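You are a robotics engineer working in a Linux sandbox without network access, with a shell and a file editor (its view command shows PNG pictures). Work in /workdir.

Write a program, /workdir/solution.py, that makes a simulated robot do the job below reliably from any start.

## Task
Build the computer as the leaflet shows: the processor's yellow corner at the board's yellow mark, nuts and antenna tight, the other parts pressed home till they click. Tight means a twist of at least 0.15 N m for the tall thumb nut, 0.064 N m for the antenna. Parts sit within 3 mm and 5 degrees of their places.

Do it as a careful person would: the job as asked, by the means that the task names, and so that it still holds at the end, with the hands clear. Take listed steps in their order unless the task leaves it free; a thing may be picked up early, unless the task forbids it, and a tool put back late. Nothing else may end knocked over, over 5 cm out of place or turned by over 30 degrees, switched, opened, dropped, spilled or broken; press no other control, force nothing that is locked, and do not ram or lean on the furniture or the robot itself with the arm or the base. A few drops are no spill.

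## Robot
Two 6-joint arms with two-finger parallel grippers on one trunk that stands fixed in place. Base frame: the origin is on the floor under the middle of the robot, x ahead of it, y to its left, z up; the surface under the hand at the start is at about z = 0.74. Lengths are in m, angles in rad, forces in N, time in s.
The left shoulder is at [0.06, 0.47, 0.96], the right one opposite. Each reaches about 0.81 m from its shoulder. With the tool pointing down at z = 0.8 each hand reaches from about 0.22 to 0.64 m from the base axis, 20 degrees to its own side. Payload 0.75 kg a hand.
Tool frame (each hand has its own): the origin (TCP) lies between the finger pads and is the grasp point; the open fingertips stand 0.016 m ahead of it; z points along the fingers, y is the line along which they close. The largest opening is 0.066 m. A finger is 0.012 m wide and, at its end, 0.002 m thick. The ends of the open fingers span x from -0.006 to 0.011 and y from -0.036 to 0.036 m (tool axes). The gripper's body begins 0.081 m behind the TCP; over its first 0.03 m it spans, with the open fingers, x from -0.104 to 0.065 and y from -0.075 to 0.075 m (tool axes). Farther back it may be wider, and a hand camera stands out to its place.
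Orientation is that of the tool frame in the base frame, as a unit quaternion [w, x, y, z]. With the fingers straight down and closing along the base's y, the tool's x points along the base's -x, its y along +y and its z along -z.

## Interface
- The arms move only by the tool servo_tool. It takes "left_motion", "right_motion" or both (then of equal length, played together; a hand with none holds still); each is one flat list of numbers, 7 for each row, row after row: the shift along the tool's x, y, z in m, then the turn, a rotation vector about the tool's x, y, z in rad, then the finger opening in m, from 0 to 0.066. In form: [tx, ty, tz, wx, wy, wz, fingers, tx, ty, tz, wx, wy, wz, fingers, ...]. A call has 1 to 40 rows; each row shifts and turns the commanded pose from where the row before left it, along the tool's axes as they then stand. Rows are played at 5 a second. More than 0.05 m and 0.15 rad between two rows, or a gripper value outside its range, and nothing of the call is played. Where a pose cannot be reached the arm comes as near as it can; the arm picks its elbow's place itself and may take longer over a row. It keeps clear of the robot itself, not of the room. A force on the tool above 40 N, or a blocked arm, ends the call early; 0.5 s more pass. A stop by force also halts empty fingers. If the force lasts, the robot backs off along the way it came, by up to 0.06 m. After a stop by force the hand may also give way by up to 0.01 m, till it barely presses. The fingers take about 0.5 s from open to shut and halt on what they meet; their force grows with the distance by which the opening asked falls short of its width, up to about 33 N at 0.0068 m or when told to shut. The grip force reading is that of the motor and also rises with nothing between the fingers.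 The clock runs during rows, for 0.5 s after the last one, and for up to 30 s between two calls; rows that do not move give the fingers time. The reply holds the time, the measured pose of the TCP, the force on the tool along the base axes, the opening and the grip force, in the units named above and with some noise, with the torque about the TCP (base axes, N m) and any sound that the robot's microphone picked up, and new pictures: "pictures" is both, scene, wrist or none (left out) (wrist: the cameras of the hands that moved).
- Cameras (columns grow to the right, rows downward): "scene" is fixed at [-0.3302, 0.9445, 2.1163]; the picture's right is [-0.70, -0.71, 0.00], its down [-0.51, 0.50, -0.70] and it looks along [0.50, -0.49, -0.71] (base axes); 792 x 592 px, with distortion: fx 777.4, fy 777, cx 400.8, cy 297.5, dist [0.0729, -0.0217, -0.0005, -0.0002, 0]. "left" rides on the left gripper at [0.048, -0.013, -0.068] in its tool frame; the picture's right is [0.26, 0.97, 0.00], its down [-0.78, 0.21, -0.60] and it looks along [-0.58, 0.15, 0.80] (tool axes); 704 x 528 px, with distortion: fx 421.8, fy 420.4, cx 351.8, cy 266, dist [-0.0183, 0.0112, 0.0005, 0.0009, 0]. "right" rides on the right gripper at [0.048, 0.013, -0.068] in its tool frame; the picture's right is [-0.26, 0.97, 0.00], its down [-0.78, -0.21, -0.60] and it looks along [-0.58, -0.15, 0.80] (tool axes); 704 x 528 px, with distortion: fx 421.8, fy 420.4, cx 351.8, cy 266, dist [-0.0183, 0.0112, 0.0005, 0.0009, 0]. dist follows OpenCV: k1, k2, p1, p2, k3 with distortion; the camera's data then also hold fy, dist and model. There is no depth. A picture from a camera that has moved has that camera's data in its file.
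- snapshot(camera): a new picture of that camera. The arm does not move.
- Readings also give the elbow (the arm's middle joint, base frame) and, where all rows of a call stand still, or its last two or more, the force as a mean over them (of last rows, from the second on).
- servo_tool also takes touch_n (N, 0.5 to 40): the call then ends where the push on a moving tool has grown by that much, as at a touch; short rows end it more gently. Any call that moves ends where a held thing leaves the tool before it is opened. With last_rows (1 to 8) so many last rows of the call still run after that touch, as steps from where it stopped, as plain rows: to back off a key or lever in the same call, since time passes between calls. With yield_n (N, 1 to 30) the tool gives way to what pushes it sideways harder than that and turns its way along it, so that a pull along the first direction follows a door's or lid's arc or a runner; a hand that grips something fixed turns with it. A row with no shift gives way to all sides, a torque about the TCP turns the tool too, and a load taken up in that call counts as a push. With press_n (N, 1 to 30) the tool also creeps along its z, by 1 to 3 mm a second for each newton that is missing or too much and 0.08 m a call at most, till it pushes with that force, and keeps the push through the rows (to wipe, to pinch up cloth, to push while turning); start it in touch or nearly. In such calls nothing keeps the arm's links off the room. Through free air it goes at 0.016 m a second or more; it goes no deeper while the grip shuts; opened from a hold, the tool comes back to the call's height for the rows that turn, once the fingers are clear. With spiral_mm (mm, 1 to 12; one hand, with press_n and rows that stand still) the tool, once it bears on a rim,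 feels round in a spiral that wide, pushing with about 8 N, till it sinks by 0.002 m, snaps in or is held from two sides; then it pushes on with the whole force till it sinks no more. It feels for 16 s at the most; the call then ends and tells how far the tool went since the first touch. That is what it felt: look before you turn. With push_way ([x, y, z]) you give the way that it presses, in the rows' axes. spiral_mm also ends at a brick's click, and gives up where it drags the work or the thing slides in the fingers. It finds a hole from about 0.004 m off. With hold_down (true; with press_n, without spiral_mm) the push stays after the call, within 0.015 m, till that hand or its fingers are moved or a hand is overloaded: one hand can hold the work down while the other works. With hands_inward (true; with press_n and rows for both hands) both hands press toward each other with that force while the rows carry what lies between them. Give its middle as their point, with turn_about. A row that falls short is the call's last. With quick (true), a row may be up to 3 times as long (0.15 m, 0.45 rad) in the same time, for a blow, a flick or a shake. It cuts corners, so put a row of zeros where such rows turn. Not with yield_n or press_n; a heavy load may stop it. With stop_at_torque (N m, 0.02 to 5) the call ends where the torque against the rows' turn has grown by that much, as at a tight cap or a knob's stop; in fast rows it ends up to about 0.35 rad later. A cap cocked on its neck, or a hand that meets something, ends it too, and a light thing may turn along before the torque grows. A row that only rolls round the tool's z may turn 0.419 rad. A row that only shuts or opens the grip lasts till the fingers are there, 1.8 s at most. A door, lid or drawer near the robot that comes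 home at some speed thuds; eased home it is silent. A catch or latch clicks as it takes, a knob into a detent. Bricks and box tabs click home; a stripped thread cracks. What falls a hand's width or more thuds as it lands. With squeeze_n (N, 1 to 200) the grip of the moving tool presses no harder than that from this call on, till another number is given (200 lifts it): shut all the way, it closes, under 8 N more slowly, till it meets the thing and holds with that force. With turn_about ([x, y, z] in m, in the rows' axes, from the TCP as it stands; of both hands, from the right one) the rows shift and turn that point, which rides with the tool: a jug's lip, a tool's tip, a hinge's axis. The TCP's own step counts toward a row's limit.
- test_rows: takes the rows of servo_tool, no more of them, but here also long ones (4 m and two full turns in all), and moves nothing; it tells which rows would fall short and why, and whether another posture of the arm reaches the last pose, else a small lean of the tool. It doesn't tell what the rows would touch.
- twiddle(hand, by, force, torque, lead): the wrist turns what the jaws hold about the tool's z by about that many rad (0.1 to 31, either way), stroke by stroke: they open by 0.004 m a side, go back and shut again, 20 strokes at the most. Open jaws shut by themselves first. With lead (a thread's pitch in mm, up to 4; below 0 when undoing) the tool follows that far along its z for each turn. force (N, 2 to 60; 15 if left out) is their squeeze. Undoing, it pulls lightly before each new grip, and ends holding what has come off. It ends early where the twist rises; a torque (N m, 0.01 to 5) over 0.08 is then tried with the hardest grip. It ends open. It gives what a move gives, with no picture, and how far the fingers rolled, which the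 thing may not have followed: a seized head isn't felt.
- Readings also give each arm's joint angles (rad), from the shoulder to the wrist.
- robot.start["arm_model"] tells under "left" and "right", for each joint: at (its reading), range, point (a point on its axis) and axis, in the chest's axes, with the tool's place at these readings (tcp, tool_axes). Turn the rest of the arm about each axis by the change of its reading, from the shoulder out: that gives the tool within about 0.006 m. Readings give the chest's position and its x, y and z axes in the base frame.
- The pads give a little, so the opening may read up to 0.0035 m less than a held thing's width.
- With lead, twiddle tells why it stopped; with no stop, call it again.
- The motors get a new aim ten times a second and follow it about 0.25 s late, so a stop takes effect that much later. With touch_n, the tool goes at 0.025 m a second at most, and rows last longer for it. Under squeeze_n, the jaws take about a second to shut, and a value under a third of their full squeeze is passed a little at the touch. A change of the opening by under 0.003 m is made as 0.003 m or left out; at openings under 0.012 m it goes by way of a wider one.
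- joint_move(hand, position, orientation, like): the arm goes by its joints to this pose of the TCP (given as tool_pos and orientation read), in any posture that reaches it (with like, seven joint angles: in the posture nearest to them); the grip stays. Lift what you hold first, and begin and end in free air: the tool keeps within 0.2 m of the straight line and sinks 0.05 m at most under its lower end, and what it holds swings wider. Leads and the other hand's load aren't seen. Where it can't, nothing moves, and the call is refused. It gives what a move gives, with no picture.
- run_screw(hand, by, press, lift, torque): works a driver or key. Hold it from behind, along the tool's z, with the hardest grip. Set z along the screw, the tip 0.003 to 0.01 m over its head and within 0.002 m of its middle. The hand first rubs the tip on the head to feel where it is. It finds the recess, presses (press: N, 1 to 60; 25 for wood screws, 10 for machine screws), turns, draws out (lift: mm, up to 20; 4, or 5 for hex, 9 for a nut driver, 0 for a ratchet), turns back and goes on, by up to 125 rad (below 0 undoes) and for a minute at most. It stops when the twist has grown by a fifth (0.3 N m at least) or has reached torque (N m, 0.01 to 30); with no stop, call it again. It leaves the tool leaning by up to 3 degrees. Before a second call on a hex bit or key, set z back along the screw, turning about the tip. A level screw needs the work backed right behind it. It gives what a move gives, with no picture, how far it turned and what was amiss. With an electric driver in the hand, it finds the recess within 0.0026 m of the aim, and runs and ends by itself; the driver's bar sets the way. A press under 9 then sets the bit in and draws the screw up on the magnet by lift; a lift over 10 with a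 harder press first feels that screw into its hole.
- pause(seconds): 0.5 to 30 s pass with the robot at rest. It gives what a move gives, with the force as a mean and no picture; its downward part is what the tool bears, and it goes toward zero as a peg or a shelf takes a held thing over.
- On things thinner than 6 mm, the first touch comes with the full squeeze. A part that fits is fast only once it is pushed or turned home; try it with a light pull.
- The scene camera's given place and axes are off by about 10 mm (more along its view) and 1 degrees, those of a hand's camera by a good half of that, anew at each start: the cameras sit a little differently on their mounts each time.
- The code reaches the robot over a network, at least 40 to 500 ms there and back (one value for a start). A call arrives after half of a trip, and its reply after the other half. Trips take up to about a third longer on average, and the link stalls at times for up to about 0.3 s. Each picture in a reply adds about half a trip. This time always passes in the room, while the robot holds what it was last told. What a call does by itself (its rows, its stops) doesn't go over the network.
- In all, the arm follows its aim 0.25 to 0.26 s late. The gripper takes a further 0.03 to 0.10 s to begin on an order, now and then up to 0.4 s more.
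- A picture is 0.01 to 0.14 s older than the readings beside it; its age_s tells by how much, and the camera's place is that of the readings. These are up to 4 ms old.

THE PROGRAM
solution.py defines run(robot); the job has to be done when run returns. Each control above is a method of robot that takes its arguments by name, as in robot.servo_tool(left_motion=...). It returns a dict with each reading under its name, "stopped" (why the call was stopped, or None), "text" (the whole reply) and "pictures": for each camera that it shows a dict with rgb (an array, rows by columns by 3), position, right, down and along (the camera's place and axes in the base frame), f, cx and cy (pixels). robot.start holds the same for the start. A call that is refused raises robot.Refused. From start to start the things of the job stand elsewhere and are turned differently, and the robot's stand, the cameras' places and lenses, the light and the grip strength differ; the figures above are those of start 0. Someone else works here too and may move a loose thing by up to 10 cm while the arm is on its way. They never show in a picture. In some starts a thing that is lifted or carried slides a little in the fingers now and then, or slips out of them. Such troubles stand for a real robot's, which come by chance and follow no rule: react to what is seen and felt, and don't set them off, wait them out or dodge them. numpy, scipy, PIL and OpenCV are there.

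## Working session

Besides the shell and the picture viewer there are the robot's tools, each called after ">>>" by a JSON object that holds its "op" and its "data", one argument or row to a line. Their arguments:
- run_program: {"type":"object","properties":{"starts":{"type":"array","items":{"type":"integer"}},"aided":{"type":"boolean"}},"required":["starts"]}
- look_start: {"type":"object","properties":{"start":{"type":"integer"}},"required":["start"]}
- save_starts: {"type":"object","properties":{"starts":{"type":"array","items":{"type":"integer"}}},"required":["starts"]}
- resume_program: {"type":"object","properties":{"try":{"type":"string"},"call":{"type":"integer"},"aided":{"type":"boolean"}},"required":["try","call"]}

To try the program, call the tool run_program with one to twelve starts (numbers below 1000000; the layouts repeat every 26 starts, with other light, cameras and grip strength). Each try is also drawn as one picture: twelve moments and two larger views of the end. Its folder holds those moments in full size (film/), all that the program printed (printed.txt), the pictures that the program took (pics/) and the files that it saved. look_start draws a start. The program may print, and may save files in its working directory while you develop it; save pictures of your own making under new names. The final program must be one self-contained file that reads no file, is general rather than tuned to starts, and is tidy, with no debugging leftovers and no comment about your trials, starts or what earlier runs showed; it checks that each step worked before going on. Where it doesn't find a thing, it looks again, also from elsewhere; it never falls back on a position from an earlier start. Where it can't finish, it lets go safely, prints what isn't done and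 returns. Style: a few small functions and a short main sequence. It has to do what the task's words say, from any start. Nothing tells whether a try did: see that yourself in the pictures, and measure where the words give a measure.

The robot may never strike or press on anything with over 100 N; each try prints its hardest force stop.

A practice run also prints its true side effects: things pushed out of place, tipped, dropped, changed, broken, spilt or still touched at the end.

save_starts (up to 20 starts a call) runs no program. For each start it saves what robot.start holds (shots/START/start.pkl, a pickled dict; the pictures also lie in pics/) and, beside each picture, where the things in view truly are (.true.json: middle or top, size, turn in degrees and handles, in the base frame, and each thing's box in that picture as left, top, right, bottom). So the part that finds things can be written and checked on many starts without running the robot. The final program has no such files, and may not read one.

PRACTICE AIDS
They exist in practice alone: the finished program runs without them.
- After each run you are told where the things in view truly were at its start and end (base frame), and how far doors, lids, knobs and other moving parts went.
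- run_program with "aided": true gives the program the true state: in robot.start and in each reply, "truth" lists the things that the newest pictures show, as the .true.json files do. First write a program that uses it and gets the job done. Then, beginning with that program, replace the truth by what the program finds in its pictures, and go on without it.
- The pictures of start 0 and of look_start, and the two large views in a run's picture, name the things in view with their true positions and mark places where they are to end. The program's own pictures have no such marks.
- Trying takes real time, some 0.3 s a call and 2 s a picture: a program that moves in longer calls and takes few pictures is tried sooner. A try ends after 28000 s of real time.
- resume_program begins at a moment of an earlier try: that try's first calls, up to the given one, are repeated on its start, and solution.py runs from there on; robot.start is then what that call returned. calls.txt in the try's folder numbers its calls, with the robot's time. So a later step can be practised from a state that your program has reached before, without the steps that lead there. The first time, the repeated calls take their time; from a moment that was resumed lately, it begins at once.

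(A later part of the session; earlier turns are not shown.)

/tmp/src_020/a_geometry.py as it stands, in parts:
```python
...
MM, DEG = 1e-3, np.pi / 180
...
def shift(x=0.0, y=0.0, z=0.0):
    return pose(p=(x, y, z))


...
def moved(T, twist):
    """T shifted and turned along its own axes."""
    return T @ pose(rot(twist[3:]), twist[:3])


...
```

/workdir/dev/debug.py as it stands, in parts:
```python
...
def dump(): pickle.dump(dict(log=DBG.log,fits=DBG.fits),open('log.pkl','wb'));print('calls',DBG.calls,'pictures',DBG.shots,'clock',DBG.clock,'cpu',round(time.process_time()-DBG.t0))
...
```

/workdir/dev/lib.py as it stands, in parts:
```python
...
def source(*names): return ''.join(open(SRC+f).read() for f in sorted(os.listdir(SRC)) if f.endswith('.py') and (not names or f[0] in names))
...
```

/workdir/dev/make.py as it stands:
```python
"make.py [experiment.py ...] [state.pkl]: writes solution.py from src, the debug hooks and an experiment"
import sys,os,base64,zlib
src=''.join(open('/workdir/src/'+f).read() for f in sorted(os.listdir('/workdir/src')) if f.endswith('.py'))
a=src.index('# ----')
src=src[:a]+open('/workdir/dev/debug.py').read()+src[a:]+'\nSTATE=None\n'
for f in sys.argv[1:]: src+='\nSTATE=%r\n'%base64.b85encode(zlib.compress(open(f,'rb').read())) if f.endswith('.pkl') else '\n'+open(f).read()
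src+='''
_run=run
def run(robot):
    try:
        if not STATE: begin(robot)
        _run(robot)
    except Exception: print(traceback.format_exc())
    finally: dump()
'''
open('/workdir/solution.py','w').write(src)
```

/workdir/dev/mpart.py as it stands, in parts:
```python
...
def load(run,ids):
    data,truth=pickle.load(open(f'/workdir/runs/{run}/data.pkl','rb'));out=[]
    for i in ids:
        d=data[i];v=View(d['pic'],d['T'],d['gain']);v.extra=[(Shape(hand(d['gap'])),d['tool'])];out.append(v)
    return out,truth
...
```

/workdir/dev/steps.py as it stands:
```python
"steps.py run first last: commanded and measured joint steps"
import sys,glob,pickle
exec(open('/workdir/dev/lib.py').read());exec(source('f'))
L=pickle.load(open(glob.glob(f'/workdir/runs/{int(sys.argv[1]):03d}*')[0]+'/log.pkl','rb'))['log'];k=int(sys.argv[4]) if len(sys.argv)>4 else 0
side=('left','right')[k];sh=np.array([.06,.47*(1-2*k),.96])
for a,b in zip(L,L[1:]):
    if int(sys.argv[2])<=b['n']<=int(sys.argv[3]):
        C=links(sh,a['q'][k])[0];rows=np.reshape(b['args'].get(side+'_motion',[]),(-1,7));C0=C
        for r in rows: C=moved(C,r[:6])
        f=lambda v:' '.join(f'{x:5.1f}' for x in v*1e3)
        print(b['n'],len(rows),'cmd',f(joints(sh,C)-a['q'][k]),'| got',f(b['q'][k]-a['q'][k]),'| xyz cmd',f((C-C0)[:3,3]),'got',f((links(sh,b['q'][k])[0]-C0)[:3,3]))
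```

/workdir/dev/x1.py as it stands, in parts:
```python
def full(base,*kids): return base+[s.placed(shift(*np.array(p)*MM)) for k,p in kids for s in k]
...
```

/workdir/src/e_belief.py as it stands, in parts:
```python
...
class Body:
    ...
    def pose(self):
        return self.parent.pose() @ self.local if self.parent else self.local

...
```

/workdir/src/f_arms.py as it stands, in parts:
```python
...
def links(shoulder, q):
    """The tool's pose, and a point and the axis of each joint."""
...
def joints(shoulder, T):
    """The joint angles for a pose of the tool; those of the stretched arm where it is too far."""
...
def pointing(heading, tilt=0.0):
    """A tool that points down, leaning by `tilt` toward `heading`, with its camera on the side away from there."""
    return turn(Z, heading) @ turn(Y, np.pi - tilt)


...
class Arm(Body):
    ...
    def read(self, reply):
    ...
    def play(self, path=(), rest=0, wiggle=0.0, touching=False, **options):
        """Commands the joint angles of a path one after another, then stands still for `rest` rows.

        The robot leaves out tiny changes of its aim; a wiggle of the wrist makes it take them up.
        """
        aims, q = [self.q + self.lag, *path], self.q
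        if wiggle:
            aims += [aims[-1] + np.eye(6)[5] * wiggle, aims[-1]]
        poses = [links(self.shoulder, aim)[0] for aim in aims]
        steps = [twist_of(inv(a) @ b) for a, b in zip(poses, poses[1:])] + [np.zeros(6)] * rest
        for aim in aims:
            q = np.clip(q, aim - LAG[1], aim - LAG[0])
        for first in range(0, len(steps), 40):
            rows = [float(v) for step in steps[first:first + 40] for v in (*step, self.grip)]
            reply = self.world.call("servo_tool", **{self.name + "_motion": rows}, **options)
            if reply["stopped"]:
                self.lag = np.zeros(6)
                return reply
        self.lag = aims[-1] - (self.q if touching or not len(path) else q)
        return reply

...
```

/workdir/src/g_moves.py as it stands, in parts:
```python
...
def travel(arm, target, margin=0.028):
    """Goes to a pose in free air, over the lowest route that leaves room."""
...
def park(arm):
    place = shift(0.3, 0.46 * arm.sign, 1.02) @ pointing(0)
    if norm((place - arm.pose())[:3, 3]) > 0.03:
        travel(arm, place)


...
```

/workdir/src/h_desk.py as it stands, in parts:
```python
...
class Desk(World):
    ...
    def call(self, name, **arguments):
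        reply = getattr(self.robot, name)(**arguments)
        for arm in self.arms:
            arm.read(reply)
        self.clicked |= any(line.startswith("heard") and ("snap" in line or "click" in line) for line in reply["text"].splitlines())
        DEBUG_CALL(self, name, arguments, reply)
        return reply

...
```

```bash
cd /workdir && grep -v "travel\|kept\|watch" runs/021_start6/printed.txt | sed -n '1,/===== antenna/p' | sed 's/  */ /g; s/; the commanded pose is now the measured one//; s/servo_tool//' | cut -c1-175
```

```text
===== white memory stick
 . plan white memory stick 0.4898 [ 8. 0. 38.4 0. 15. 0. ] 180.0 [-0.4 0.66 1.58 -0.17 1.17 -0.41] [-1.06 0.92 1. 0.23 1.14 1.94] 0.0069 0.0043
 . at grip [ 0.1 -0.4 0.3 0.1 -0.3 0.5]
shut # 426 p [436.7 274.2 782.2] lag [ 1. 4. 2. 1. -2. 3.] F [ 1.5 -0.8 1.2] gap 6.7
 . in hand [-0.4 0.3 0.3 0.5 0.6 0.1] grip [ 0.3 -0. 0.6 0.4 -0.7 0.2]
 > 432 [-2.8 -4. 34.5 -0.7 0.5 0.1] [-2.8 -4.6 32.3 -1.6 -0.3 0. ] [0.85 0.68] F [ 0.1 -0.5 2. ] true z 53 [ 0.5 -0.8 -1.7] 1
 > 435 [-0.8 2.6 11.9 -0.1 0.1 -0.1] [-0.5 2.2 10.8 -0.7 -0. -0. ] [0.73 0.71] F [-0.1 -1.9 3.8] true z 31 [ 0.3 -0.7 -2.2] 0
 > 443 [-0.1 -0.1 9.9 -0.2 -0.1 0.2] [-0.1 0.5 10.6 0.4 -0.1 0.5] [0.73 0.7 ] F [ 2.7 -4.7 -3. ] true z 31 [ 1.1 -1.7 -1.4] 1
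 > 450 [-0.2 0.1 4.8 0.2 -0. 0.3] [-0.1 0. 4.7 -0.2 0.1 0.3] [0.76 0.68] F [-6.7 12.9 8.2] true z 25 [ 1.2 -1.3 -1.4] 0
 > 452 [-0.1 0. 4.7 -0.2 0.1 0.3] [-0.2 0.1 4.6 -0.4 -0. 0.4] [0.76 0.69] F [-6.2 11.3 7.7] true z 25 [ 1. -1.3 -1.4] 0
press 5 # 453 p [376. -15.5 798.2] lag [ 1. 16. 14. -13. -9. 9.] F [ 2.1 -2.1 11.4] gap 5.9
 ! 454  {} None ['heard: snap']
press 11 # 454 p [376. -15.2 797.3] lag [ -2. 1. 15. -19. -4. 5.] F [ 2. -0.8 5.2] gap 5.9
 > 459 [ 0.1 -0.1 0.5 0.2 -0.5 0.8] [ 0.1 -0.4 0.5 -0.5 -0.3 0.6] [0.96 0.92] F [ 1.5 -1.3 -6.9] true z 21 [ 0.9 -0.9 -1.6] 1
===== red memory stick
 . plan red memory stick 0.0754 [ 3.6 0. 38.6 0. -0. 0. ] 0.0 [-0.39 0.49 1.88 -0.03 0.8 -0.46] [-0.81 0.63 1.54 -0.03 0.99 -0.85] 0.006 0.0142
 . at grip [ 0.2 -0.1 -0.2 0. -0.1 -0.1]
shut # 467 p [428.2 313.1 781.9] lag [ 1. 4. -1. -6. 3. 8.] F [-0.5 0.5 8.3] gap 5.9
 . in hand [ 0.2 0.4 -0.6 0.4 -0.3 -0.2] grip [ 0.5 -0.1 -0.1 0.4 0.1 -0.2]
 > 473 [ 2.1 0.7 34.8 0.2 -0.5 -0.4] [ 1.5 1.7 32.6 0.2 -0.2 -0.3] [0.77 0.68] F [0.5 0.9 2.6] true z 53 [ 1. -1.3 -2.8] 0
 > 476 [ 1.8 -1.1 11. 0.2 -0.1 0.1] [ 1.4 -0.9 10.4 0.7 -0.1 -0.2] [0.79 0.81] F [ 1. -0.2 4.1] true z 31 [ 1.1 -1.7 -2. ] 0
 > 486 [-1.3 0.8 8.5 0.1 0.1 -0.3] [-1.2 0.7 8.5 -0.9 0. -0.3] [0.78 0.77] F [ 6.8 -7.8 -3.8] true z 29 [ 0.5 -1.2 -1.9] 1
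 > 497 [ 0.5 -0.3 4.8 -0.1 -0.2 0.2] [ 0.5 -0.1 4.5 0.3 -0.1 0.2] [0.78 0.87] F [-1. 0.4 8.1] true z 26 [ 1.4 -1. -2.9] 1
 > 499 [ 0.5 -0.1 4.5 0.3 -0.1 0.2] [ 0.4 -0.1 4.4 0.2 -0.1 0.3] [0.77 0.87] F [-1.8 1. 9. ] true z 25 [ 1.4 -0.9 -2. ] 0
press 5 # 500 p [379.9 123. 801.7] lag [ 1. 22. 6. -5. -7. 9.] F [ 2.1 -3. 14.6] gap 5.9
press 11 # 501 p [380. 123.2 801.2] lag [-0. 35. 7. -2. -4. 9.] F [-0.4 0.1 17.7] gap 5.9
press 17 # 502 p [379.9 123.2 800.5] lag [-2. 46. 10. 1. -3. 6.] F [-4.5 5.5 19.8] gap 5.9
 ! 503  {} None ['heard: snap']
press 22 # 503 p [380. 123.4 797.1] lag [-3. 50. 13. 3. 2. 6.] F [-1.1 2.2 23.2] gap 5.9
 > 508 [ 0.2 0.3 -1.3 0. 0. 0.4] [ 0.4 -0.5 -1.2 -1.2 -0. 0.4] [0.64 0.99] F [ 1.3 -1.1 -5.8] true z 20 [ 1.1 -2.1 -2.7] 0
===== drive
 . plan drive 0.0737 [ 2.1 0. 96.3 0. -5. 0. ] 0.0 [ 0.51 0.65 1.35 -0.02 1.06 0.23] [ 0.85 0.64 1.33 -0.07 1.11 0.85] 0.0176 0.04
 . at grip [ 0.5 -0.5 0.1 0.1 -0.1 0.1]
shut # 524 p [ 519.6 -225. 840. ] lag [0. 4. 0. 0. 1. 6.] F [-10.6 -6.9 0.8] gap 7.0
 . in hand [ 0.2 1. 1. 0.6 -0. 0.1] grip [ 0.2 0. 1.1 0.6 -0.1 0.1]
 > 530 [ 4.5 0.8 54.4 0.1 -1.2 0.1] [ 3.4 -0.5 52.8 -0.8 -1.1 0.2] [0.85 0.71] F [-3.6 -3.3 1.7] true z 64 [ 0.3 -1.6 -1.3] 1
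 > 533 [ 1.1 0.2 27.4 0.1 -0.2 0.2] [ 0.5 -0.2 26.3 0.2 -0.1 0.2] [0.8 0.72] F [1.1 1.7 3.7] true z 39 [ 0.8 -1.3 -1.7] 1
 > 541 [ 0. 0.2 24. 0.1 -0.1 0.2] [ 0.3 0.5 24.3 0. -0.2 0.2] [0.79 0.72] F [-9.1 -9.8 -0.9] true z 36 [ 1.6 -1.5 -0.8] 0
 > 552 [-0.5 -1.5 15.8 -0.2 -0.1 0.3] [-0.2 -1.4 15.5 -0.1 -0.1 0.1] [0.85 0.69] F [-2. -3.4 1.4] true z 28 [ 1.3 -1.2 -1.5] 0
 > 554 [-0.2 -1.4 15.5 -0.1 -0.1 0.1] [-0.4 -1.1 15.4 0. -0. 0.1] [0.9 0.71] F [-2. -3. 2.6] true z 28 [ 1.3 -1.1 -1.7] 0
 > 557 [ 0.1 -0.8 10.1 0. 0. -0. ] [-0.4 -0.9 9.5 -0.1 -0.1 0.1] [0.89 0.67] F [1.5 0.6 3.8] true z 22 [ 1.5 -1.9 -1.5] 0
 > 560 [-0.3 -0.8 3.7 -0.1 0. 0.1] [-0.3 -1.1 3.2 -0.2 -0.1 0.2] [0.89 0.66] F [-0.2 -0.3 3.2] true z 15 [ 1.6 -1.8 -0.9] 0
press 5 # 561 p [412.7 -92.4 846.2] lag [ 0. 18. -1. 2. -1. 5.] F [-0.6 -1. 7.4] gap 7.0
press 11 # 562 p [412.7 -92.5 846.1] lag [ 1. 32. 3. 2. -0. 5.] F [-5.1 -7.8 9.2] gap 7.0
 ! 563  {} None ['heard: snap']
press 17 # 563 p [413.2 -92. 845.2] lag [ 2. 44. 6. 5. 6. 5.] F [ 4. 4.3 20.1] gap 7.0
 > 568 [-0.1 -0.4 -0.9 -0.1 -0. 0.3] [-0. -0.1 -1.3 0.1 0.2 -0.1] [0.76 0.66] F [ 1.4 0.3 -5.4] true z 11 [ 0.6 -1. -1.4] 0
===== drive
 . plan drive 0.057 [ 2.1 0. 96.3 0. -5. 0. ] 0.0 [ 0.41 0.63 1.38 -0.01 1.04 0.12] [ 0.8 0.58 1.45 -0.07 1.05 0.8 ] 0.04 0.0041
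 . at grip [ 1.9 -0.7 1.7 -0.1 0.5 -0.2]
shut # 589 p [ 531.3 -270.5 839.1] lag [ -0. -24. -1. 2. 5. 2.] F [ 7. 2.1 -0.1] gap 7.0
 . in hand [ 0.9 0.8 1.4 0.5 -0.2 -0.3] grip [ 1.3 0. 2.1 0.4 0.4 -0.4]
 > 595 [ 5.6 -0.9 53. 0. -1.2 0.3] [ 4.9 -1.8 51.2 -0.3 -0.9 0.5] [0.68 0.63] F [-0.6 -2. 2. ] true z 63 [ 0.4 -0.9 -1.8] 1
 > 598 [ 0.9 2. 26.9 0.1 -0.4 0.1] [ 0.6 1.4 26.3 -0.1 -0.3 0.3] [0.6 0.59] F [0.7 0.3 4.2] true z 39 [ 0.5 -1.2 -1.7] 1
 > 606 [ 0.1 0.1 23.4 -0.1 -0. -0.4] [ 0.1 -0.1 23.2 -0.3 -0.2 0.2] [0.59 0.53] F [-3.4 -4.4 1.4] true z 36 [ 0.9 -1.7 -1.8] 0
 > 609 [-0.4 0.2 15.7 0.1 0. 0.2] [-0.2 0.1 15. -0. -0.4 0.2] [0.69 0.61] F [1.4 0.1 3.3] true z 27 [ 1.1 -1.8 -1. ] 0
 > 611 [-0.2 0.1 15. -0. -0.4 0.2] [-0.3 -0. 14.5 -0. -0.3 0.2] [0.69 0.61] F [ 0.7 -1. 3.7] true z 27 [ 1. -1. -1.5] 0
 > 614 [-0.4 -0.2 8.7 0. 0.1 0.5] [-0.3 -0.1 8.5 0.2 0.1 0.5] [0.72 0.57] F [-1.2 -1.2 3.4] true z 21 [ 1.5 -1.2 -1.5] 0
 > 617 [-0.1 0.2 2.7 0.3 0.1 0.5] [-0.3 0.3 1.8 0.3 0.1 0.5] [0.73 0.56] F [1.8 0.7 3.2] true z 14 [ 1.4 -1.1 -1.1] 0
press 5 # 618 p [ 413.5 -123.9 845.1] lag [ 4. 18. -2. -6. 4. 14.] F [-1.2 -1.5 3.2] gap 7.0
press 11 # 619 p [ 413.5 -123.7 844.8] lag [ 3. 30. 3. 0. 4. 9.] F [-0.9 -2.5 11.3] gap 7.0
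 ! 620  {} None ['heard: snap']
press 17 # 620 p [ 413.9 -123.2 843.8] lag [ 2. 40. 9. 3. 5. 9.] F [-4.9 -7.9 14.5] gap 7.0
 > 625 [-0.1 -0. -1.7 0. 0.2 0.6] [ 0. 0. -1.7 0.1 0.2 0.4] [0.7 0.75] F [ 0.3 0.9 -6.6] true z 11 [ 0.4 -1.1 -1.7] 0
===== flash stick
 . plan flash stick 0.0999 [ 0. 5.1 49.7 -3.9 3.9 89.9] 0.0 [ 0.77 0.52 1.77 -0.11 0.87 -1.27] [ 0.99 0.57 1.65 -0.06 0.99 -0.58] 0.0137 0.0198
 . at grip [ 0.3 0.7 0.4 -0. 0.1 0.1]
shut # 637 p [ 379.7 -192.8 793.7] lag [ 1. 4. 4. -4. -4. 12.] F [-7.5 -7. 1.5] gap 8.0
 . in hand [ 0.5 2.1 -0.2 0.6 -0.8 -0.3] grip [ 1.3 -0.2 -0.3 -0.8 0.5 -0.4]
 > 643 [ 5.1 0.2 40.9 0. -0.8 0.3] [ 4.2 -2. 41.1 -2.3 -1.1 0.6] [0.7 0.84] F [-0.1 -0.2 2.4] true z 52 [ 0.8 -2.4 -0.8] 1
 > 646 [ 0. 2.8 18.9 0.2 -0.2 -0.3] [-1.3 4.5 18.2 1.9 0.5 0. ] [0.65 0.73] F [0.7 1.6 4.5] true z 29 [ 0.9 -1.1 -0.6] 2
 > 656 [-1.7 -0.1 14.8 -0.3 0.6 -0.1] [-1.9 -0.4 13.9 -0.1 0.8 -0.1] [0.67 0.76] F [1.1 3.2 2.1] true z 25 [ 0.3 -0.2 -0.8] 1
 > 664 [ 1.6 1.3 11.7 0.2 -0.2 0.1] [ 1.2 1.3 12. 0.1 -0.1 0.3] [0.66 0.77] F [-0.6 0.1 12.1] true z 23 [ 1. -0.4 -0.8] 1
 > 667 [ 0.3 1.1 15.4 0.1 0. 0.2] [ 0.4 0.6 16. 0.1 0. 0.3] [0.67 0.72] F [ 4.1 5.6 -5.3] true z 26 [ 0.1 -0.8 0.3] 1
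 > 677 [ 0.6 -0.1 14.9 0.4 -0.5 0.2] [ 0.5 0.1 15.2 0.5 -0.4 0.2] [0.66 0.76] F [ 4.3 5.8 -4.6] true z 26 [ 0.3 -0.7 -0.5] 0
 > 685 [ 0.5 1.2 11.7 0.4 -0.2 0. ] [ 0.7 1.1 11.9 0.5 -0.6 0.1] [0.68 0.75] F [-2.1 -4.5 13.9] true z 22 [ 0.5 -0.5 0.2] 0
 ! 686  {'press_n': 9, 'spiral_mm': 2.5, 'push_way': [np.float64(-0.0884378741854204), np.float64(0.0015343421772356905), np.float64(0.9960805129123078)]} stopped in row 10 (r
 > 688 [ 0.1 0.5 5.7 0.9 -0.9 0.3] [ 0.3 0.8 5.9 1.1 -0.8 0.3] [0.64 0.75] F [-1.3 -4.2 -2. ] true z 16 [ 0.8 -0.3 0.2] 0
 > 690 [ 0.3 0.8 5.9 1.1 -0.8 0.3] [ 0.3 0.7 6. 1.3 -0.8 0.4] [0.63 0.76] F [-1.3 -3.8 -0.7] true z 16 [ 0.7 -0.4 0.3] 0
press 5 # 691 p [ 312.1 -112.3 804.8] lag [ 2. 33. -7. -1. 3. 1.] F [ -6.8 -10.6 12.4] gap 8.0
press 11 # 692 p [ 312.4 -112. 803.9] lag [ 1. 40. 1. 4. -3. 1.] F [ 0.2 0. 17.9] gap 8.0
 ! 693  {} None ['heard: snap']
press 17 # 693 p [ 312.3 -111.8 800.5] lag [ 1. 43. 5. 7. -0. 1.] F [-2.1 -3. 18. ] gap 8.0
 > 698 [ 0.4 0.9 1.5 0.4 -0.1 -0.2] [ 0. 0.7 0.8 0.6 -0.5 -1.1] [0.77 0.68] F [ 0.6 1.5 -7.1] true z 11 [ 0.6 -1.2 -0.9] 1
===== heat sink
 . plan heat sink 0.081 [ 3.6 0. 22.6 0. -0. 0. ] 0.0 [ 0.28 0.62 1.73 -0. 0.8 0.35] [1.1 0.63 1.61 0. 0.9 1.07] 0.0049 0.0031
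 . at grip [-0. -0.6 0. 0.1 0.3 0. ]
shut # 712 p [ 480.3 -350.6 762.7] lag [ 0. 5. 0. -1. -1. 1.] F [-6.6 -2.5 1.3] gap 21.3
 . in hand [ 0.5 -1. -0.5 -2.6 -0.3 0. ] grip [ 0. -0.1 -0.7 -2.6 0.6 0. ]
 > 718 [ 7.3 -0.5 31.6 -0.2 -1.3 -0.1] [ 6.5 -1.4 31.7 -0.3 -0.7 -0.2] [0.68 0. ] F [-0.2 0.2 3.3] true z 51 [ 1. -0.9 -1. ] 3
 > 721 [ 0.6 0.1 7.5 0.1 -0.3 -0. ] [-0.7 0. 6.9 0. 0.1 -0. ] [0.74 0.41] F [0.1 0.6 3.5] true z 26 [-0. -1.1 -0.7] 3
 > 731 [ 1.6 1.6 6.1 0.1 -0.2 0.1] [ 1.9 1.2 5.5 0.2 -0.4 0. ] [0.73 0.38] F [1.7 4. 2. ] true z 25 [ 0.2 -1.9 -1.1] 3
 > 740 [ 1. 2.4 2.8 0.5 -0.2 0.1] [ 0.7 2.1 2.5 0.5 -0.2 -0.1] [0.74 0.42] F [-3. -4.3 7.5] true z 22 [ 0.3 -1.8 -1.1] 3
 > 743 [-1.5 -1.2 3.6 -0.3 0.3 0.4] [-0.6 -0.9 4.9 -0.2 0.3 0.5] [0.76 0.44] F [ 4. 5.7 -6.4] true z 25 [ 0.8 -1.5 -0.7] 3
 > 747 [ 0.3 0. 5.7 -0.1 -0. 0.2] [ 0.2 0.1 6.7 -0.1 -0. 0.2] [0.75 0.43] F [ 2.9 5.2 -6.3] true z 26 [ 0.5 -1.5 0.1] 3
 > 752 [-0.6 -0.7 1.4 0.1 -0.2 0.5] [-0.2 -0.4 1.5 0.2 -0.4 0.6] [0.73 0.43] F [-1.9 -4.4 5.1] true z 21 [ 1. -1.2 -0.2] 3
 > 754 [-0.2 -0.4 1.5 0.2 -0.4 0.6] [-0.4 -0.3 1.4 0.2 -0.5 0.7] [0.74 0.45] F [-1.5 -4.5 6.4] true z 21 [ 0.1 -1.1 -0.3] 3
press 5 # 755 p [269.5 -60.3 783.4] lag [-2. 20. -2. 2. -3. 7.] F [ -4.5 -10.2 5.7] gap 21.3
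press 11 # 756 p [270.1 -60.1 783. ] lag [-0. 31. 2. -3. -1. 9.] F [-5.1 -9.1 13.4] gap 21.3
press 17 # 757 p [270.2 -60.1 782.9] lag [ 1. 43. 6. -7. -1. 11.] F [-2.3 -4.9 17.1] gap 21.3
 ! 758  {} None ['heard: snap']
press 22 # 758 p [270.1 -60.1 781.6] lag [ 0. 51. 8. -5. 2. 13.] F [-0.4 0. 23.3] gap 21.3
 > 763 [-0.3 -0.5 -0.4 -0.1 -0.1 0.9] [-0.2 -0.2 0.2 -0.2 0.1 0.8] [0.8 0.79] F [-0.4 0.2 -7.3] true z 20 [-0.2 -0.6 -0.4] 0
===== antenna
```

```bash
cd /workdir && ls -l --time-style=full-iso runs/021_start6 | awk '{print $7}' | sort | sed -n '2p;$p'; ls -l --time-style=full-iso runs/021_start6/pics | awk '{print $7}' | sort | sed -n '2p;$p'; python3 dev/steps.py 21 722 739 1;  python3 dev/steps.py 21 647 663 1
```

```text
00:00:00.000000000
05:53:58.809550494
00:00:00.000000000
00:00:00.000000000
722 3 cmd  -0.1   0.0   3.5  -1.0  -9.5   0.9 | got   0.1   1.8   1.7   0.0  -7.1   5.0 | xyz cmd   0.5   0.4  -0.8 got   0.2   0.4  -1.2
723 3 cmd  -0.2  -0.0   0.5  -2.1  -0.2  -2.5 | got   0.1   1.0   2.5   0.0  -5.0  -7.0 | xyz cmd   0.3  -0.3  -0.1 got  -0.1  -0.1  -1.0
724 3 cmd  -0.3   0.0  -5.5  -2.1   6.0   2.4 | got  -0.3   0.4  -0.2  -1.1  12.4   5.0 | xyz cmd   0.8   0.6   1.3 got  -0.9  -2.3  -0.2
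725 3 cmd  -0.1  -0.0  -4.1  -1.9  -5.2  -1.6 | got  -0.2   1.3  -0.5  -2.1  -9.8  -3.0 | xyz cmd   1.5   2.2   1.0 got   1.3   1.5  -0.4
726 3 cmd   0.1   0.0  -4.2   0.1   7.2   1.0 | got   0.1   0.3  -1.2   0.0   4.5  -2.0 | xyz cmd   0.0   0.2   1.0 got  -0.3  -0.4   0.1
727 3 cmd  -0.0  -0.0  -5.4   0.1   5.1   3.4 | got   0.8  -0.6  -9.2  -4.7  10.7  14.0 | xyz cmd   0.5   0.9   1.3 got   1.0   1.2   2.4
728 3 cmd  -0.5   0.0   6.4   5.1  -5.9  -7.4 | got  -0.2   1.2  -1.3  12.0   1.1 -21.0 | xyz cmd  -1.1  -0.9  -1.5 got  -1.5   0.9  -0.2
729 3 cmd  -0.7  -0.0   4.0  -9.0  -5.1  10.3 | got  -1.1   0.1   1.2  -9.1  -9.9  10.0 | xyz cmd   1.2  -1.3  -1.0 got   2.4   0.4  -0.3
730 1 cmd   0.0  -0.0   0.0  -0.0   0.0   0.0 | got  -0.6   0.2   0.4   1.8   0.2   0.0 | xyz cmd   0.0   0.0   0.0 got  -0.1  -0.2  -0.2
731 0 cmd   0.0  -0.0   0.0  -0.0   0.0   0.0 | got  -0.1  -0.3   2.0  -0.0  -1.9   0.0 | xyz cmd   0.0   0.0   0.0 got  -0.1  -0.3  -0.3
732 3 cmd   0.3  -0.0   4.7   8.8   2.3  -2.6 | got  -0.6   1.1   1.3   9.8   1.1  -8.0 | xyz cmd  -2.4  -1.3  -1.1 got  -1.5  -0.2  -0.8
733 3 cmd   0.8   0.0   0.9  -6.8   2.9   5.4 | got   0.6   0.5   4.2 -12.1   0.6  14.0 | xyz cmd   0.1  -1.1  -0.3 got   0.5  -2.4  -1.3
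734 3 cmd   0.2  -0.0  -7.3   9.3   3.6  -8.6 | got   0.9  -0.8   0.4  12.3   2.2 -13.0 | xyz cmd  -0.4   2.6   1.8 got  -2.2   0.7   0.3
735 3 cmd  -0.7  -0.0  -3.2  -7.0  -0.5   4.4 | got   0.2   0.8  -1.8  -7.9   2.5  13.0 | xyz cmd   1.8   0.6   0.8 got   1.0  -0.5   0.0
736 3 cmd  -0.8   0.0  -3.0   4.9  -0.9  -8.6 | got  -0.4   0.1  -2.3   0.9   0.4 -13.0 | xyz cmd   0.3   1.4   0.7 got   0.4   0.7   0.5
737 3 cmd  -0.3   0.0  -0.6   1.5  -0.7   3.1 | got   0.7   0.4  -1.5   0.2   0.2   6.0 | xyz cmd   0.1   0.4   0.2 got  -0.1   0.6   0.2
738 7 cmd  -1.2  16.3   8.6   1.4 -14.6  -2.1 | got  -0.9   2.8   1.9   3.7 -17.7  -4.0 | xyz cmd  -1.2  -3.2  -9.5 got   1.0   2.1  -1.6
739 1 cmd   0.0   0.0   0.0  -0.0  -0.0   0.0 | got   0.2   0.2   0.0   0.1  -0.0   0.0 | xyz cmd   0.0   0.0   0.0 got  -0.1   0.0  -0.1
647 3 cmd   8.0  14.4 -10.8 -33.1  15.6  24.5 | got   1.9  10.4   1.1 -26.0  10.6  22.0 | xyz cmd   1.3  -2.1  -3.4 got   0.8  -5.3  -4.5
648 3 cmd   4.6  -0.0  -3.6  -4.6  -3.3   2.3 | got   7.2   2.9  -2.2  -6.9  -0.5   2.0 | xyz cmd   0.1   2.4   0.8 got  -1.3   1.6  -0.7
649 3 cmd  -4.1   0.0  -6.2   4.4   5.1   0.1 | got  -2.4   3.9  -7.9   6.8   3.5   2.0 | xyz cmd   1.6   0.4   1.5 got   0.8   1.4   0.1
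650 3 cmd  -0.2  -0.0  -4.9  -6.5   8.6  -2.0 | got  -0.4   0.2  -1.9  -9.1   6.1   5.0 | xyz cmd   1.1  -0.6   1.3 got   1.2  -1.4   0.5
651 3 cmd   0.2  -0.0  -3.3   6.7   3.0  -7.0 | got   0.2   0.6  -9.7   6.1  10.3  -9.0 | xyz cmd  -0.7   1.2   0.8 got  -0.1   1.8   2.1
652 3 cmd   0.0   0.0   6.8  -1.0  -5.3   1.4 | got  -0.1  -0.2   2.7  -0.0 -10.4  -3.0 | xyz cmd  -0.7  -1.3  -1.6 got   0.6   0.9  -0.7
653 3 cmd   0.1  -0.0   3.0  -2.4   4.8   5.0 | got   0.6   0.7   0.8  -5.7   3.6   9.0 | xyz cmd  -0.8  -1.9  -0.6 got  -0.0  -1.3  -0.4
654 3 cmd  -0.5   0.0   1.0   6.4   1.7  -4.0 | got  -0.6  -0.3   0.4  10.8   7.4  -6.0 | xyz cmd  -1.1  -0.1  -0.3 got  -2.2  -0.5   0.1
655 1 cmd   0.0   0.0   0.0  -0.0  -0.0   0.0 | got  -0.1  -0.2   1.5  -0.1  -2.3  -1.0 | xyz cmd   0.0   0.0   0.0 got  -0.0  -0.1  -0.3
656 0 cmd  -0.0  -0.0   0.0   0.0   0.0   0.0 | got  -0.0   0.6   0.6   0.0   0.2   0.0 | xyz cmd   0.0   0.0   0.0 got  -0.2  -0.3  -0.4
657 3 cmd   4.5  -0.2   3.2 -14.5 -11.5   8.0 | got   0.6   0.4   1.4 -13.8 -12.5  10.0 | xyz cmd   1.1   0.8  -0.7 got   2.8   0.5  -0.6
658 3 cmd   2.7   0.0  -0.3   3.3   6.0  -0.9 | got   3.7   0.1   2.6   1.9   3.5  -7.0 | xyz cmd  -2.0   0.1   0.1 got  -2.5  -0.3  -0.6
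659 3 cmd  -2.4  -0.0  -5.8  -0.5   1.8   6.1 | got   0.5  -0.0   0.3  -1.8   2.2  16.0 | xyz cmd   2.0   0.8   1.4 got  -0.2  -0.5  -0.0
660 3 cmd  -1.5  -0.0  -3.4   1.7  -0.5  -9.9 | got  -0.9   0.7  -3.3   1.7   4.5 -14.0 | xyz cmd   1.0   0.9   0.7 got   0.2   0.1   0.5
661 3 cmd  -0.6  -0.0  -1.3  -0.4  -4.1   4.0 | got  -1.3   0.1   0.2   0.3  -6.9   7.0 | xyz cmd   1.0   0.9   0.2 got   1.1   0.8  -0.2
662 7 cmd   0.5  15.1  12.2  -1.5 -20.1  -1.8 | got  -0.0   2.7  -0.1  -2.0  -9.5  -5.0 | xyz cmd  -1.7  -2.3  -9.7 got   1.1   1.1  -1.3
663 1 cmd  -0.0  -0.0   0.0   0.0   0.0   0.0 | got   0.0   0.0   0.0   0.0   0.0   0.0 | xyz cmd   0.0   0.0   0.0 got   0.0   0.0   0.0
```

```bash
cd /workdir && cat > dev/x10.py <<'E'
def run(robot):
    desk=Desk(robot);L,R=desk.arms;out=[]
    for a in (L,R): park(a)
    def go(a,tag,steps,rest=0):
        Rt=a.pose()[:3,:3];rows=[float(v) for s in steps for v in (*(Rt0.T@np.array(s)*MM),0,0,0,.03)]+[0,0,0,0,0,0,.03]*rest
        r=desk.call('servo_tool',**{a.name+'_motion':rows});out.append((a.name,tag,np.sum(steps,0) if len(steps) else np.zeros(3),np.array(r[a.name+'_tool_pos']),a.q,r[a.name+'_joint angles']))
    for a,T in ((R,shift(.27,-.06,.89)@pointing(0)),(L,shift(.38,.04,.89)@pointing(0))):
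        a.grip=.03;travel(a,T);Rt0=a.pose()[:3,:3]
        cyc=lambda dx=0,dy=0:[(dx,dy,12),(0,0,12),(0,0,0),(0,0,-6),(0,0,-6),(0,0,-6),(0,0,-6)]
        for k in range(4):
            go(a,'A',cyc())
            for j in range(3): go(a,'a',[],1)
        for k in range(6): go(a,'Bx',cyc(.4,0),3)
        for k in range(6): go(a,'By',cyc(0,.4),3)
        for d in ((.5,0,0),(-.5,0,0),(0,.5,0),(0,-.5,0)):
            for k in range(7): go(a,'C',[d],4)
        for k in range(3):
            go(a,'E',[(2,0,0)])
            for j in range(3): go(a,'e',[],1)
        park(a)
    pickle.dump(out,open('out.pkl','wb'))
E
python3 dev/make.py dev/x10.py
```

```text
(no output)
```

>>> {"op": "run_program", "data": {
  "starts": [6]
}}

```text
start 6: the program ran to its end; ended at 221 s after 142 calls; force stops 0; side effects: none; picture: runs/022_start6/film.png
truly, at the start (base frame, m): processor middle [0.645, 0.212, 0.759], turned -108.0 degrees; cooler middle [0.605, 0.324, 0.754], turned -96.0 degrees; tall thumb nut middle [0.641, 0.413, 0.76], turned -113.0 degrees; tall thumb nut middle [0.49, 0.41, 0.76], turned -116.0 degrees; cooler fan middle [0.594, 0.478, 0.748], turned -100.0 degrees; red memory stick middle [0.422, 0.313, 0.763], turned -85.0 degrees; white memory stick middle [0.419, 0.351, 0.763], turned -85.0 degrees; white memory stick middle [0.426, 0.276, 0.763], turned -85.0 degrees; red memory stick middle [0.429, 0.238, 0.763], turned -85.0 degrees; graphics card middle [0.67, -0.311, 0.782], turned -94.0 degrees; sound card middle [0.621, -0.308, 0.773], turned -94.0 degrees; teal drive middle [0.515, -0.223, 0.794], turned -72.0 degrees; teal drive middle [0.53, -0.269, 0.794], turned -72.0 degrees; purple heat sink middle [0.476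, -0.349, 0.748], turned -92.0 degrees; yellow flash stick middle [0.38, -0.195, 0.77], turned -58.0 degrees; antenna middle [0.412, -0.246, 0.801], turned -58.0 degrees
truly, at the end (base frame, m): processor middle [0.645, 0.212, 0.759], turned -108.0 degrees; cooler middle [0.605, 0.324, 0.754], turned -96.0 degrees; tall thumb nut middle [0.641, 0.413, 0.76], turned -113.0 degrees; tall thumb nut middle [0.49, 0.41, 0.76], turned -116.0 degrees; cooler fan middle [0.594, 0.478, 0.748], turned -100.0 degrees; red memory stick middle [0.422, 0.313, 0.763], turned -85.0 degrees; white memory stick middle [0.419, 0.351, 0.763], turned -85.0 degrees; white memory stick middle [0.426, 0.276, 0.763], turned -85.0 degrees; red memory stick middle [0.429, 0.238, 0.763], turned -85.0 degrees; graphics card middle [0.67, -0.311, 0.782], turned -94.0 degrees; sound card middle [0.621, -0.308, 0.773], turned -94.0 degrees; teal drive middle [0.515, -0.223, 0.794], turned -72.0 degrees; teal drive middle [0.53, -0.269, 0.794], turned -72.0 degrees; purple heat sink middle [0.476, -0.349, 0.748], turned -92.0 degrees; yellow flash stick middle [0.38, -0.195, 0.77], turned -58.0 degrees; antenna middle [0.412, -0.246, 0.801], turned -58.0 degrees
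   . left travel [0.3  0.46 1.02] spare 0.012 1
   . right travel [ 0.3  -0.46  1.02] spare 0.012 1
   . right travel [ 0.27 -0.06  0.89] spare 0.012 1
   . right travel [ 0.3  -0.46  1.02] spare 0.012 1
   . left travel [0.38 0.04 0.89] spare 0.012 1
   . left travel [0.3  0.46 1.02] spare 0.012 1
calls 142 pictures 0 clock 220.8 cpu 0
```

```bash
cd /workdir; python3 - <<'E'
import pickle,numpy as np
O=pickle.load(open('runs/022_start6/out.pkl','rb'))
for side in ('right','left'):
    o=[x for x in O if x[0]==side];c=np.zeros(3);p0=o[3][3];q0=o[3][4]
    for i,x in enumerate(o):
        c=c+x[2]
        if side=='left' and not 12<=i<42: continue
        print(x[1],' '.join(f'{v:4.1f}' for v in c[:2]),'|',' '.join(f'{v:4.1f}' for v in (x[3]-p0)*1e3),'|',' '.join(f'{v:4.1f}' for v in (x[4]-q0)*1e3))
E
```

```text
A  0.0  0.0 |  0.2  0.1  0.8 | -0.2 -0.9 -1.4 -0.1  1.6  0.0
a  0.0  0.0 |  0.1  0.1  0.6 | -0.1 -0.7 -1.0 -0.0  1.1  0.0
a  0.0  0.0 |  0.0  0.0  0.3 | -0.0 -0.1 -0.9  0.0  1.4  0.0
a  0.0  0.0 |  0.0  0.0  0.0 |  0.0  0.0  0.0  0.0  0.0  0.0
A  0.0  0.0 |  0.2  0.4  0.0 |  0.0  0.1 -0.1  0.0 -2.1  0.0
a  0.0  0.0 |  0.1  0.2 -0.4 |  0.0  0.3  1.0  0.0 -2.8  0.0
a  0.0  0.0 |  0.0 -0.1 -0.4 | -0.1 -0.1  1.7 -0.0 -2.2  0.0
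a  0.0  0.0 | -0.1 -0.2 -0.7 | -0.0  0.3  2.0 -0.0 -2.2  0.0
A  0.0  0.0 |  0.1  0.2 -0.2 |  0.0  0.2  0.4  0.0 -1.8  0.0
a  0.0  0.0 |  0.1  0.1 -0.5 | -0.1  0.4  1.2 -0.0 -2.7  0.0
a  0.0  0.0 |  0.0  0.0 -0.8 |  0.7  0.8  1.5 -1.7 -2.7  0.0
a  0.0  0.0 | -0.2 -0.2 -1.2 |  0.9  1.1  2.5 -1.7 -3.1  0.0
A  0.0  0.0 |  0.4  0.7  0.7 |  0.6  0.6 -3.5 -1.8  1.3  0.0
a  0.0  0.0 |  0.3  0.1 -0.4 |  0.3  1.4 -0.8 -1.9 -0.3  0.0
a  0.0  0.0 |  0.2  0.0 -0.6 |  0.4  1.6 -0.5 -1.9 -0.2  0.0
a  0.0  0.0 |  0.1 -0.2 -0.9 |  0.4  2.0 -0.0 -1.9 -0.0  0.0
Bx  0.4  0.0 |  0.9  1.5 -0.3 |  0.5  4.8 -7.0 -1.8  0.5  0.0
Bx  0.8  0.0 |  0.8 -0.6 -2.7 | -1.3  5.7  0.2 -2.1 -1.7 -2.0
Bx  1.2  0.0 |  0.9 -0.6 -2.7 | -1.5  5.8  0.2 -2.2 -1.8 -2.0
Bx  1.6  0.0 |  1.3  0.4 -1.2 | -1.3  5.0 -4.0 -2.1 -0.3 -2.0
Bx  2.0  0.0 |  2.4  0.3 -1.0 | -3.7  5.5 -5.5 -1.5 -0.1 -4.0
Bx  2.4  0.0 |  3.8  0.0 -0.3 | -6.6  6.0 -9.0 -1.8  3.2 -6.0
By  2.4  0.4 |  4.0  0.5 -0.5 | -6.5  6.7 -9.5 -1.8  1.0 -6.0
By  2.4  0.8 |  4.2  0.6 -0.3 | -6.7  7.4 -11.3 -1.9  2.8 -6.0
By  2.4  1.2 |  4.5  1.6  0.2 | -6.3  9.7 -16.9 -1.7  5.6 -6.0
By  2.4  1.6 |  4.8  2.2 -0.7 | -6.3 12.9 -19.1 -1.7  4.5 -6.0
By  2.4  2.0 |  5.2  2.5 -1.3 | -6.7 15.4 -21.1 -1.9  4.5 -6.0
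By  2.4  2.4 |  5.0  2.6 -1.5 | -6.3 15.8 -21.1 -1.7  4.3 -6.0
C  2.9  2.4 |  4.7  2.5 -2.1 | -5.9 16.5 -20.1 -1.6  3.7 -6.0
C  3.4  2.4 |  4.7  2.2 -2.5 | -6.1 16.8 -19.2 -1.7  3.5 -6.0
C  3.9  2.4 |  5.1  1.8 -2.8 | -7.1 17.5 -19.2 -2.1  4.1 -6.0
C  4.4  2.4 |  5.1  1.7 -3.0 | -7.2 17.8 -19.0 -2.1  4.1 -6.0
C  4.9  2.4 |  5.7  1.2 -3.1 | -8.8 18.0 -19.1 -2.3  4.9 -7.0
C  5.4  2.4 |  5.8  1.2 -3.2 | -9.0 18.3 -19.2 -2.4  4.7 -7.0
C  5.9  2.4 |  5.9  1.2 -3.5 | -9.4 19.1 -19.5 -1.8  4.6 -9.0
C  5.4  2.4 |  6.1  1.3 -3.6 | -9.6 19.7 -20.1 -1.9  4.6 -9.0
C  4.9  2.4 |  6.2  1.3 -3.7 | -9.8 20.2 -20.6 -1.9  4.9 -9.0
C  4.4  2.4 |  6.1  1.1 -3.9 | -9.8 20.4 -20.1 -1.9  5.2 -9.0
C  3.9  2.4 |  6.1  1.0 -4.2 | -9.9 20.9 -19.9 -2.0  5.1 -9.0
C  3.4  2.4 |  5.9  1.1 -4.5 | -9.5 21.4 -19.6 -1.8  4.4 -9.0
C  2.9  2.4 |  5.8  1.1 -4.7 | -9.3 21.7 -19.5 -1.7  4.3 -9.0
C  2.4  2.4 |  5.7  1.0 -4.9 | -9.2 22.0 -19.2 -1.7  4.4 -9.0
C  2.4  2.9 |  5.6  0.8 -4.9 | -9.0 21.9 -19.1 -2.4  5.4 -9.0
C  2.4  3.4 |  5.4  1.0 -5.0 | -8.5 22.2 -19.3 -2.2  5.2 -9.0
C  2.4  3.9 |  5.1  1.2 -5.0 | -7.8 22.3 -19.3 -1.9  5.1 -9.0
C  2.4  4.4 |  5.1  1.5 -5.2 | -7.4 23.0 -19.9 -2.2  4.3 -7.0
C  2.4  4.9 |  4.9  1.7 -5.3 | -6.9 23.5 -20.4 -2.0  4.5 -7.0
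C  2.4  5.4 |  4.5  2.3 -5.2 | -5.7 24.0 -21.5 -1.5  4.4 -7.0
C  2.4  5.9 |  4.9  3.0 -4.4 | -5.8 24.9 -26.0 -1.5  7.1 -7.0
C  2.4  5.4 |  5.0  3.3 -4.2 | -5.4 25.2 -27.2 -2.2  7.2 -7.0
C  2.4  4.9 |  5.0  3.4 -4.3 | -5.3 25.5 -27.3 -2.1  7.0 -7.0
C  2.4  4.4 |  4.9  3.3 -4.5 | -5.3 25.8 -27.0 -2.1  7.1 -7.0
C  2.4  3.9 |  4.8  3.2 -4.8 | -5.2 26.2 -26.7 -2.1  7.1 -7.0
C  2.4  3.4 |  4.7  2.9 -5.1 | -5.3 26.3 -25.7 -2.1  7.1 -7.0
C  2.4  2.9 |  4.9  2.5 -5.9 | -5.9 27.3 -24.5 -2.4  6.1 -7.0
C  2.4  2.4 |  4.0  1.5 -6.8 | -5.3 26.3 -19.6 -2.1  5.2 -7.0
E  4.4  2.4 |  5.4  1.0 -7.1 | -8.5 27.2 -20.0 -2.2  4.4 -7.0
e  4.4  2.4 |  5.6  0.9 -7.1 | -8.9 27.2 -20.1 -2.4  4.4 -9.0
e  4.4  2.4 |  5.7  0.9 -7.1 | -9.0 27.3 -20.1 -2.4  4.3 -9.0
e  4.4  2.4 |  5.7  0.9 -7.1 | -9.3 27.5 -20.5 -1.7  4.8 -9.0
E  6.4  2.4 |  6.9  0.4 -7.1 | -12.0 27.6 -20.8 -2.0  4.6 -11.0
e  6.4  2.4 |  7.0  0.5 -7.0 | -12.1 27.6 -21.1 -2.0  4.4 -11.0
e  6.4  2.4 |  7.1  0.6 -6.9 | -12.2 27.9 -22.0 -2.1  5.0 -11.0
e  6.4  2.4 |  7.3  0.7 -6.8 | -12.4 27.9 -22.4 -2.2  4.7 -11.0
E  8.4  2.4 |  8.3  0.2 -6.2 | -14.9 27.6 -24.0 -2.0  7.2 -14.0
e  8.4  2.4 |  8.7  1.0 -5.6 | -14.8 28.3 -27.4 -1.9  7.9 -14.0
e  8.4  2.4 |  8.8  1.2 -5.5 | -14.8 28.6 -28.2 -1.9  7.9 -14.0
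e  8.4  2.4 |  8.9  1.3 -5.4 | -14.9 28.5 -28.4 -2.0  7.7 -14.0
A  0.0  0.0 | -0.1 -0.3  0.2 | -0.8  1.2 -2.9  0.7  2.5  0.0
a  0.0  0.0 | -0.1 -0.2 -0.1 | -0.7  1.2 -1.9  0.8  1.5  0.0
a  0.0  0.0 | -0.2 -0.1 -0.3 | -0.7  1.4 -1.6  0.7  1.7  0.0
a  0.0  0.0 | -0.3  0.0 -0.6 | -0.7  1.8 -1.3  0.7  1.8  0.0
Bx  0.4  0.0 | -0.2  0.1 -1.3 | -0.5  1.7  1.3  0.8 -1.5  0.0
Bx  0.8  0.0 |  1.1 -1.3  2.8 | -0.1  2.1 -13.5  0.9  8.4  0.0
Bx  1.2  0.0 |  0.9 -0.5  1.6 |  0.4  2.6 -10.1  1.1  7.6  0.0
Bx  1.6  0.0 |  1.6 -1.6  2.9 |  0.2  4.0 -17.3  1.1  9.8  0.0
Bx  2.0  0.0 |  1.1 -0.3  0.2 |  1.1  4.1 -8.3  0.7  4.7  0.0
Bx  2.4  0.0 |  1.7 -0.7  1.3 |  1.8  4.5 -12.8 -0.1  7.0  0.0
By  2.4  0.4 |  2.3  0.2  0.7 |  3.8  4.5 -10.7 -0.4  6.1  1.0
By  2.4  0.8 |  3.1  0.2  0.7 |  4.9  5.1 -11.7 -0.0  4.9  1.0
By  2.4  1.2 |  2.8  1.0 -0.5 |  5.3  5.6 -8.6  0.1  4.7  1.0
By  2.4  1.6 |  1.5  2.5 -3.8 |  5.3  5.3  3.4 -0.6 -1.2  1.0
By  2.4  2.0 |  2.4  1.1 -0.5 |  5.7  4.8 -7.1 -2.5  4.6  1.0
By  2.4  2.4 |  1.7  2.4 -2.8 |  6.1  4.4  1.7 -2.3  0.5  3.0
C  2.9  2.4 |  1.7  2.6 -3.1 |  6.3  4.7  2.0 -2.3  0.7  3.0
C  3.4  2.4 |  1.9  2.8 -3.2 |  6.8  4.9  2.1 -2.1  0.7  3.0
C  3.9  2.4 |  2.0  2.8 -3.3 |  6.9  5.2  1.8 -2.0  0.7  3.0
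C  4.4  2.4 |  2.5  2.9 -3.2 |  7.9  5.3  1.3 -2.4  0.2  5.0
C  4.9  2.4 |  3.0  2.8 -2.9 |  8.5  5.6 -0.4 -2.2  0.4  5.0
C  5.4  2.4 |  3.1  2.8 -2.9 |  8.6  5.7 -0.5 -2.2  0.2  5.0
C  5.9  2.4 |  4.7  2.4 -1.5 | 10.4  6.6 -7.1 -1.9  2.1  7.0
C  5.4  2.4 |  4.8  2.4 -1.5 | 10.5  6.7 -7.2 -1.8  2.0  7.0
C  4.9  2.4 |  4.9  2.3 -1.5 | 10.8  7.8 -9.2 -2.4  3.5  7.0
C  4.4  2.4 |  4.8  2.5 -1.8 | 10.9  7.4 -7.5 -2.4  2.4  7.0
C  3.9  2.4 |  4.4  3.4 -2.7 | 11.0  7.1 -3.7 -1.6  2.3  7.0
C  3.4  2.4 |  4.2  3.4 -3.1 | 10.7  7.7 -3.4 -1.7  2.3  7.0
C  2.9  2.4 |  3.7  3.4 -3.3 | 10.1  7.2 -1.9 -2.0  2.0  7.0
C  2.4  2.4 |  2.8  4.4 -5.6 |  9.9  7.7  5.3 -2.0 -1.0  7.0
```

```bash
cd /workdir && cat dev/plot.py; cat > dev/t.py <<'E'
import glob
exec(open('/workdir/dev/lib.py').read());exec(source('f'))
def series(run,k):
    L=pickle.load(open(glob.glob(f'/workdir/runs/{run:03d}*')[0]+'/log.pkl','rb'))['log'];side=('left','right')[k];sh=np.array([.06,.47*(1-2*k),.96]);C=links(sh,L[0]['q'][k])[0];out=[]
    for b in L[1:]:
        rows=np.reshape(b['args'].get(side+'_motion',[]),(-1,7))
        for r in rows: C=moved(C,r[:6])
        if b['r']['stopped'] and len(rows): C=links(sh,b['q'][k])[0]
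        if len(rows): out.append((b['n'],joints(sh,C),b['q'][k]))
    return np.array([o[0] for o in out]),np.array([o[1] for o in out]),np.array([o[2] for o in out])
S=np.full((1080,1500,3),255,np.uint8)
for c,(run,k,lo,hi) in enumerate(((22,1,3,70),(22,0,73,141),(21,1,713,753))):
    n,A,Q=series(run,k);m=(n>=lo)&(n<=hi);A,Q=A[m]*1e3,Q[m]*1e3
    if run==21: A,Q=A[5:],Q[5:]
    for j in range(6):
        for v,col in ((A[:,j]-np.median(A[:,j]),(0,0,255)),(Q[:,j]-np.median(Q[:,j]),(255,0,0))):
            P=np.int32(np.c_[c*500+10+np.arange(len(v))*480/len(v),j*180+90-np.clip(v,-22,22)*4]);cv2.polylines(S,[P],False,col,1,cv2.LINE_AA);[cv2.circle(S,tuple(p),1,col,-1) for p in P]
        S[j*180]=0
cv2.imwrite('/workdir/dev/s.png',S)
E
python3 dev/t.py
```

```text
import cv2,numpy as np
def plot(panels,out='/workdir/dev/s.png',W=1300,H=150):
    S=np.full((H*len(panels),W,3),255,np.uint8);cols=[(0,0,0),(0,0,255),(255,0,0),(0,150,0),(200,0,200)]
    for k,ys in enumerate(panels):
        lo=min(np.min(y) for y in ys);hi=max(np.max(y) for y in ys)+1e-9
        f=lambda y:k*H+H-8-(np.asarray(y)-lo)/(hi-lo)*(H-16)
        cv2.line(S,(0,int(f(0))),(W,int(f(0))),(200,200,200)) if lo<0<hi else 0
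        for y,c in zip(ys,cols):
            cv2.polylines(S,[(np.c_[np.linspace(45,W-5,len(y)),f(y)]*16).astype(np.int32)],False,c,1,cv2.LINE_AA,4)
        cv2.putText(S,'%.3g'%hi,(0,k*H+14),0,.4,(0,0,0));cv2.putText(S,'%.3g'%lo,(0,k*H+H-5),0,.4,(0,0,0));cv2.line(S,(0,k*H),(W,k*H),(90,90,90))
    cv2.imwrite(out,S)
```

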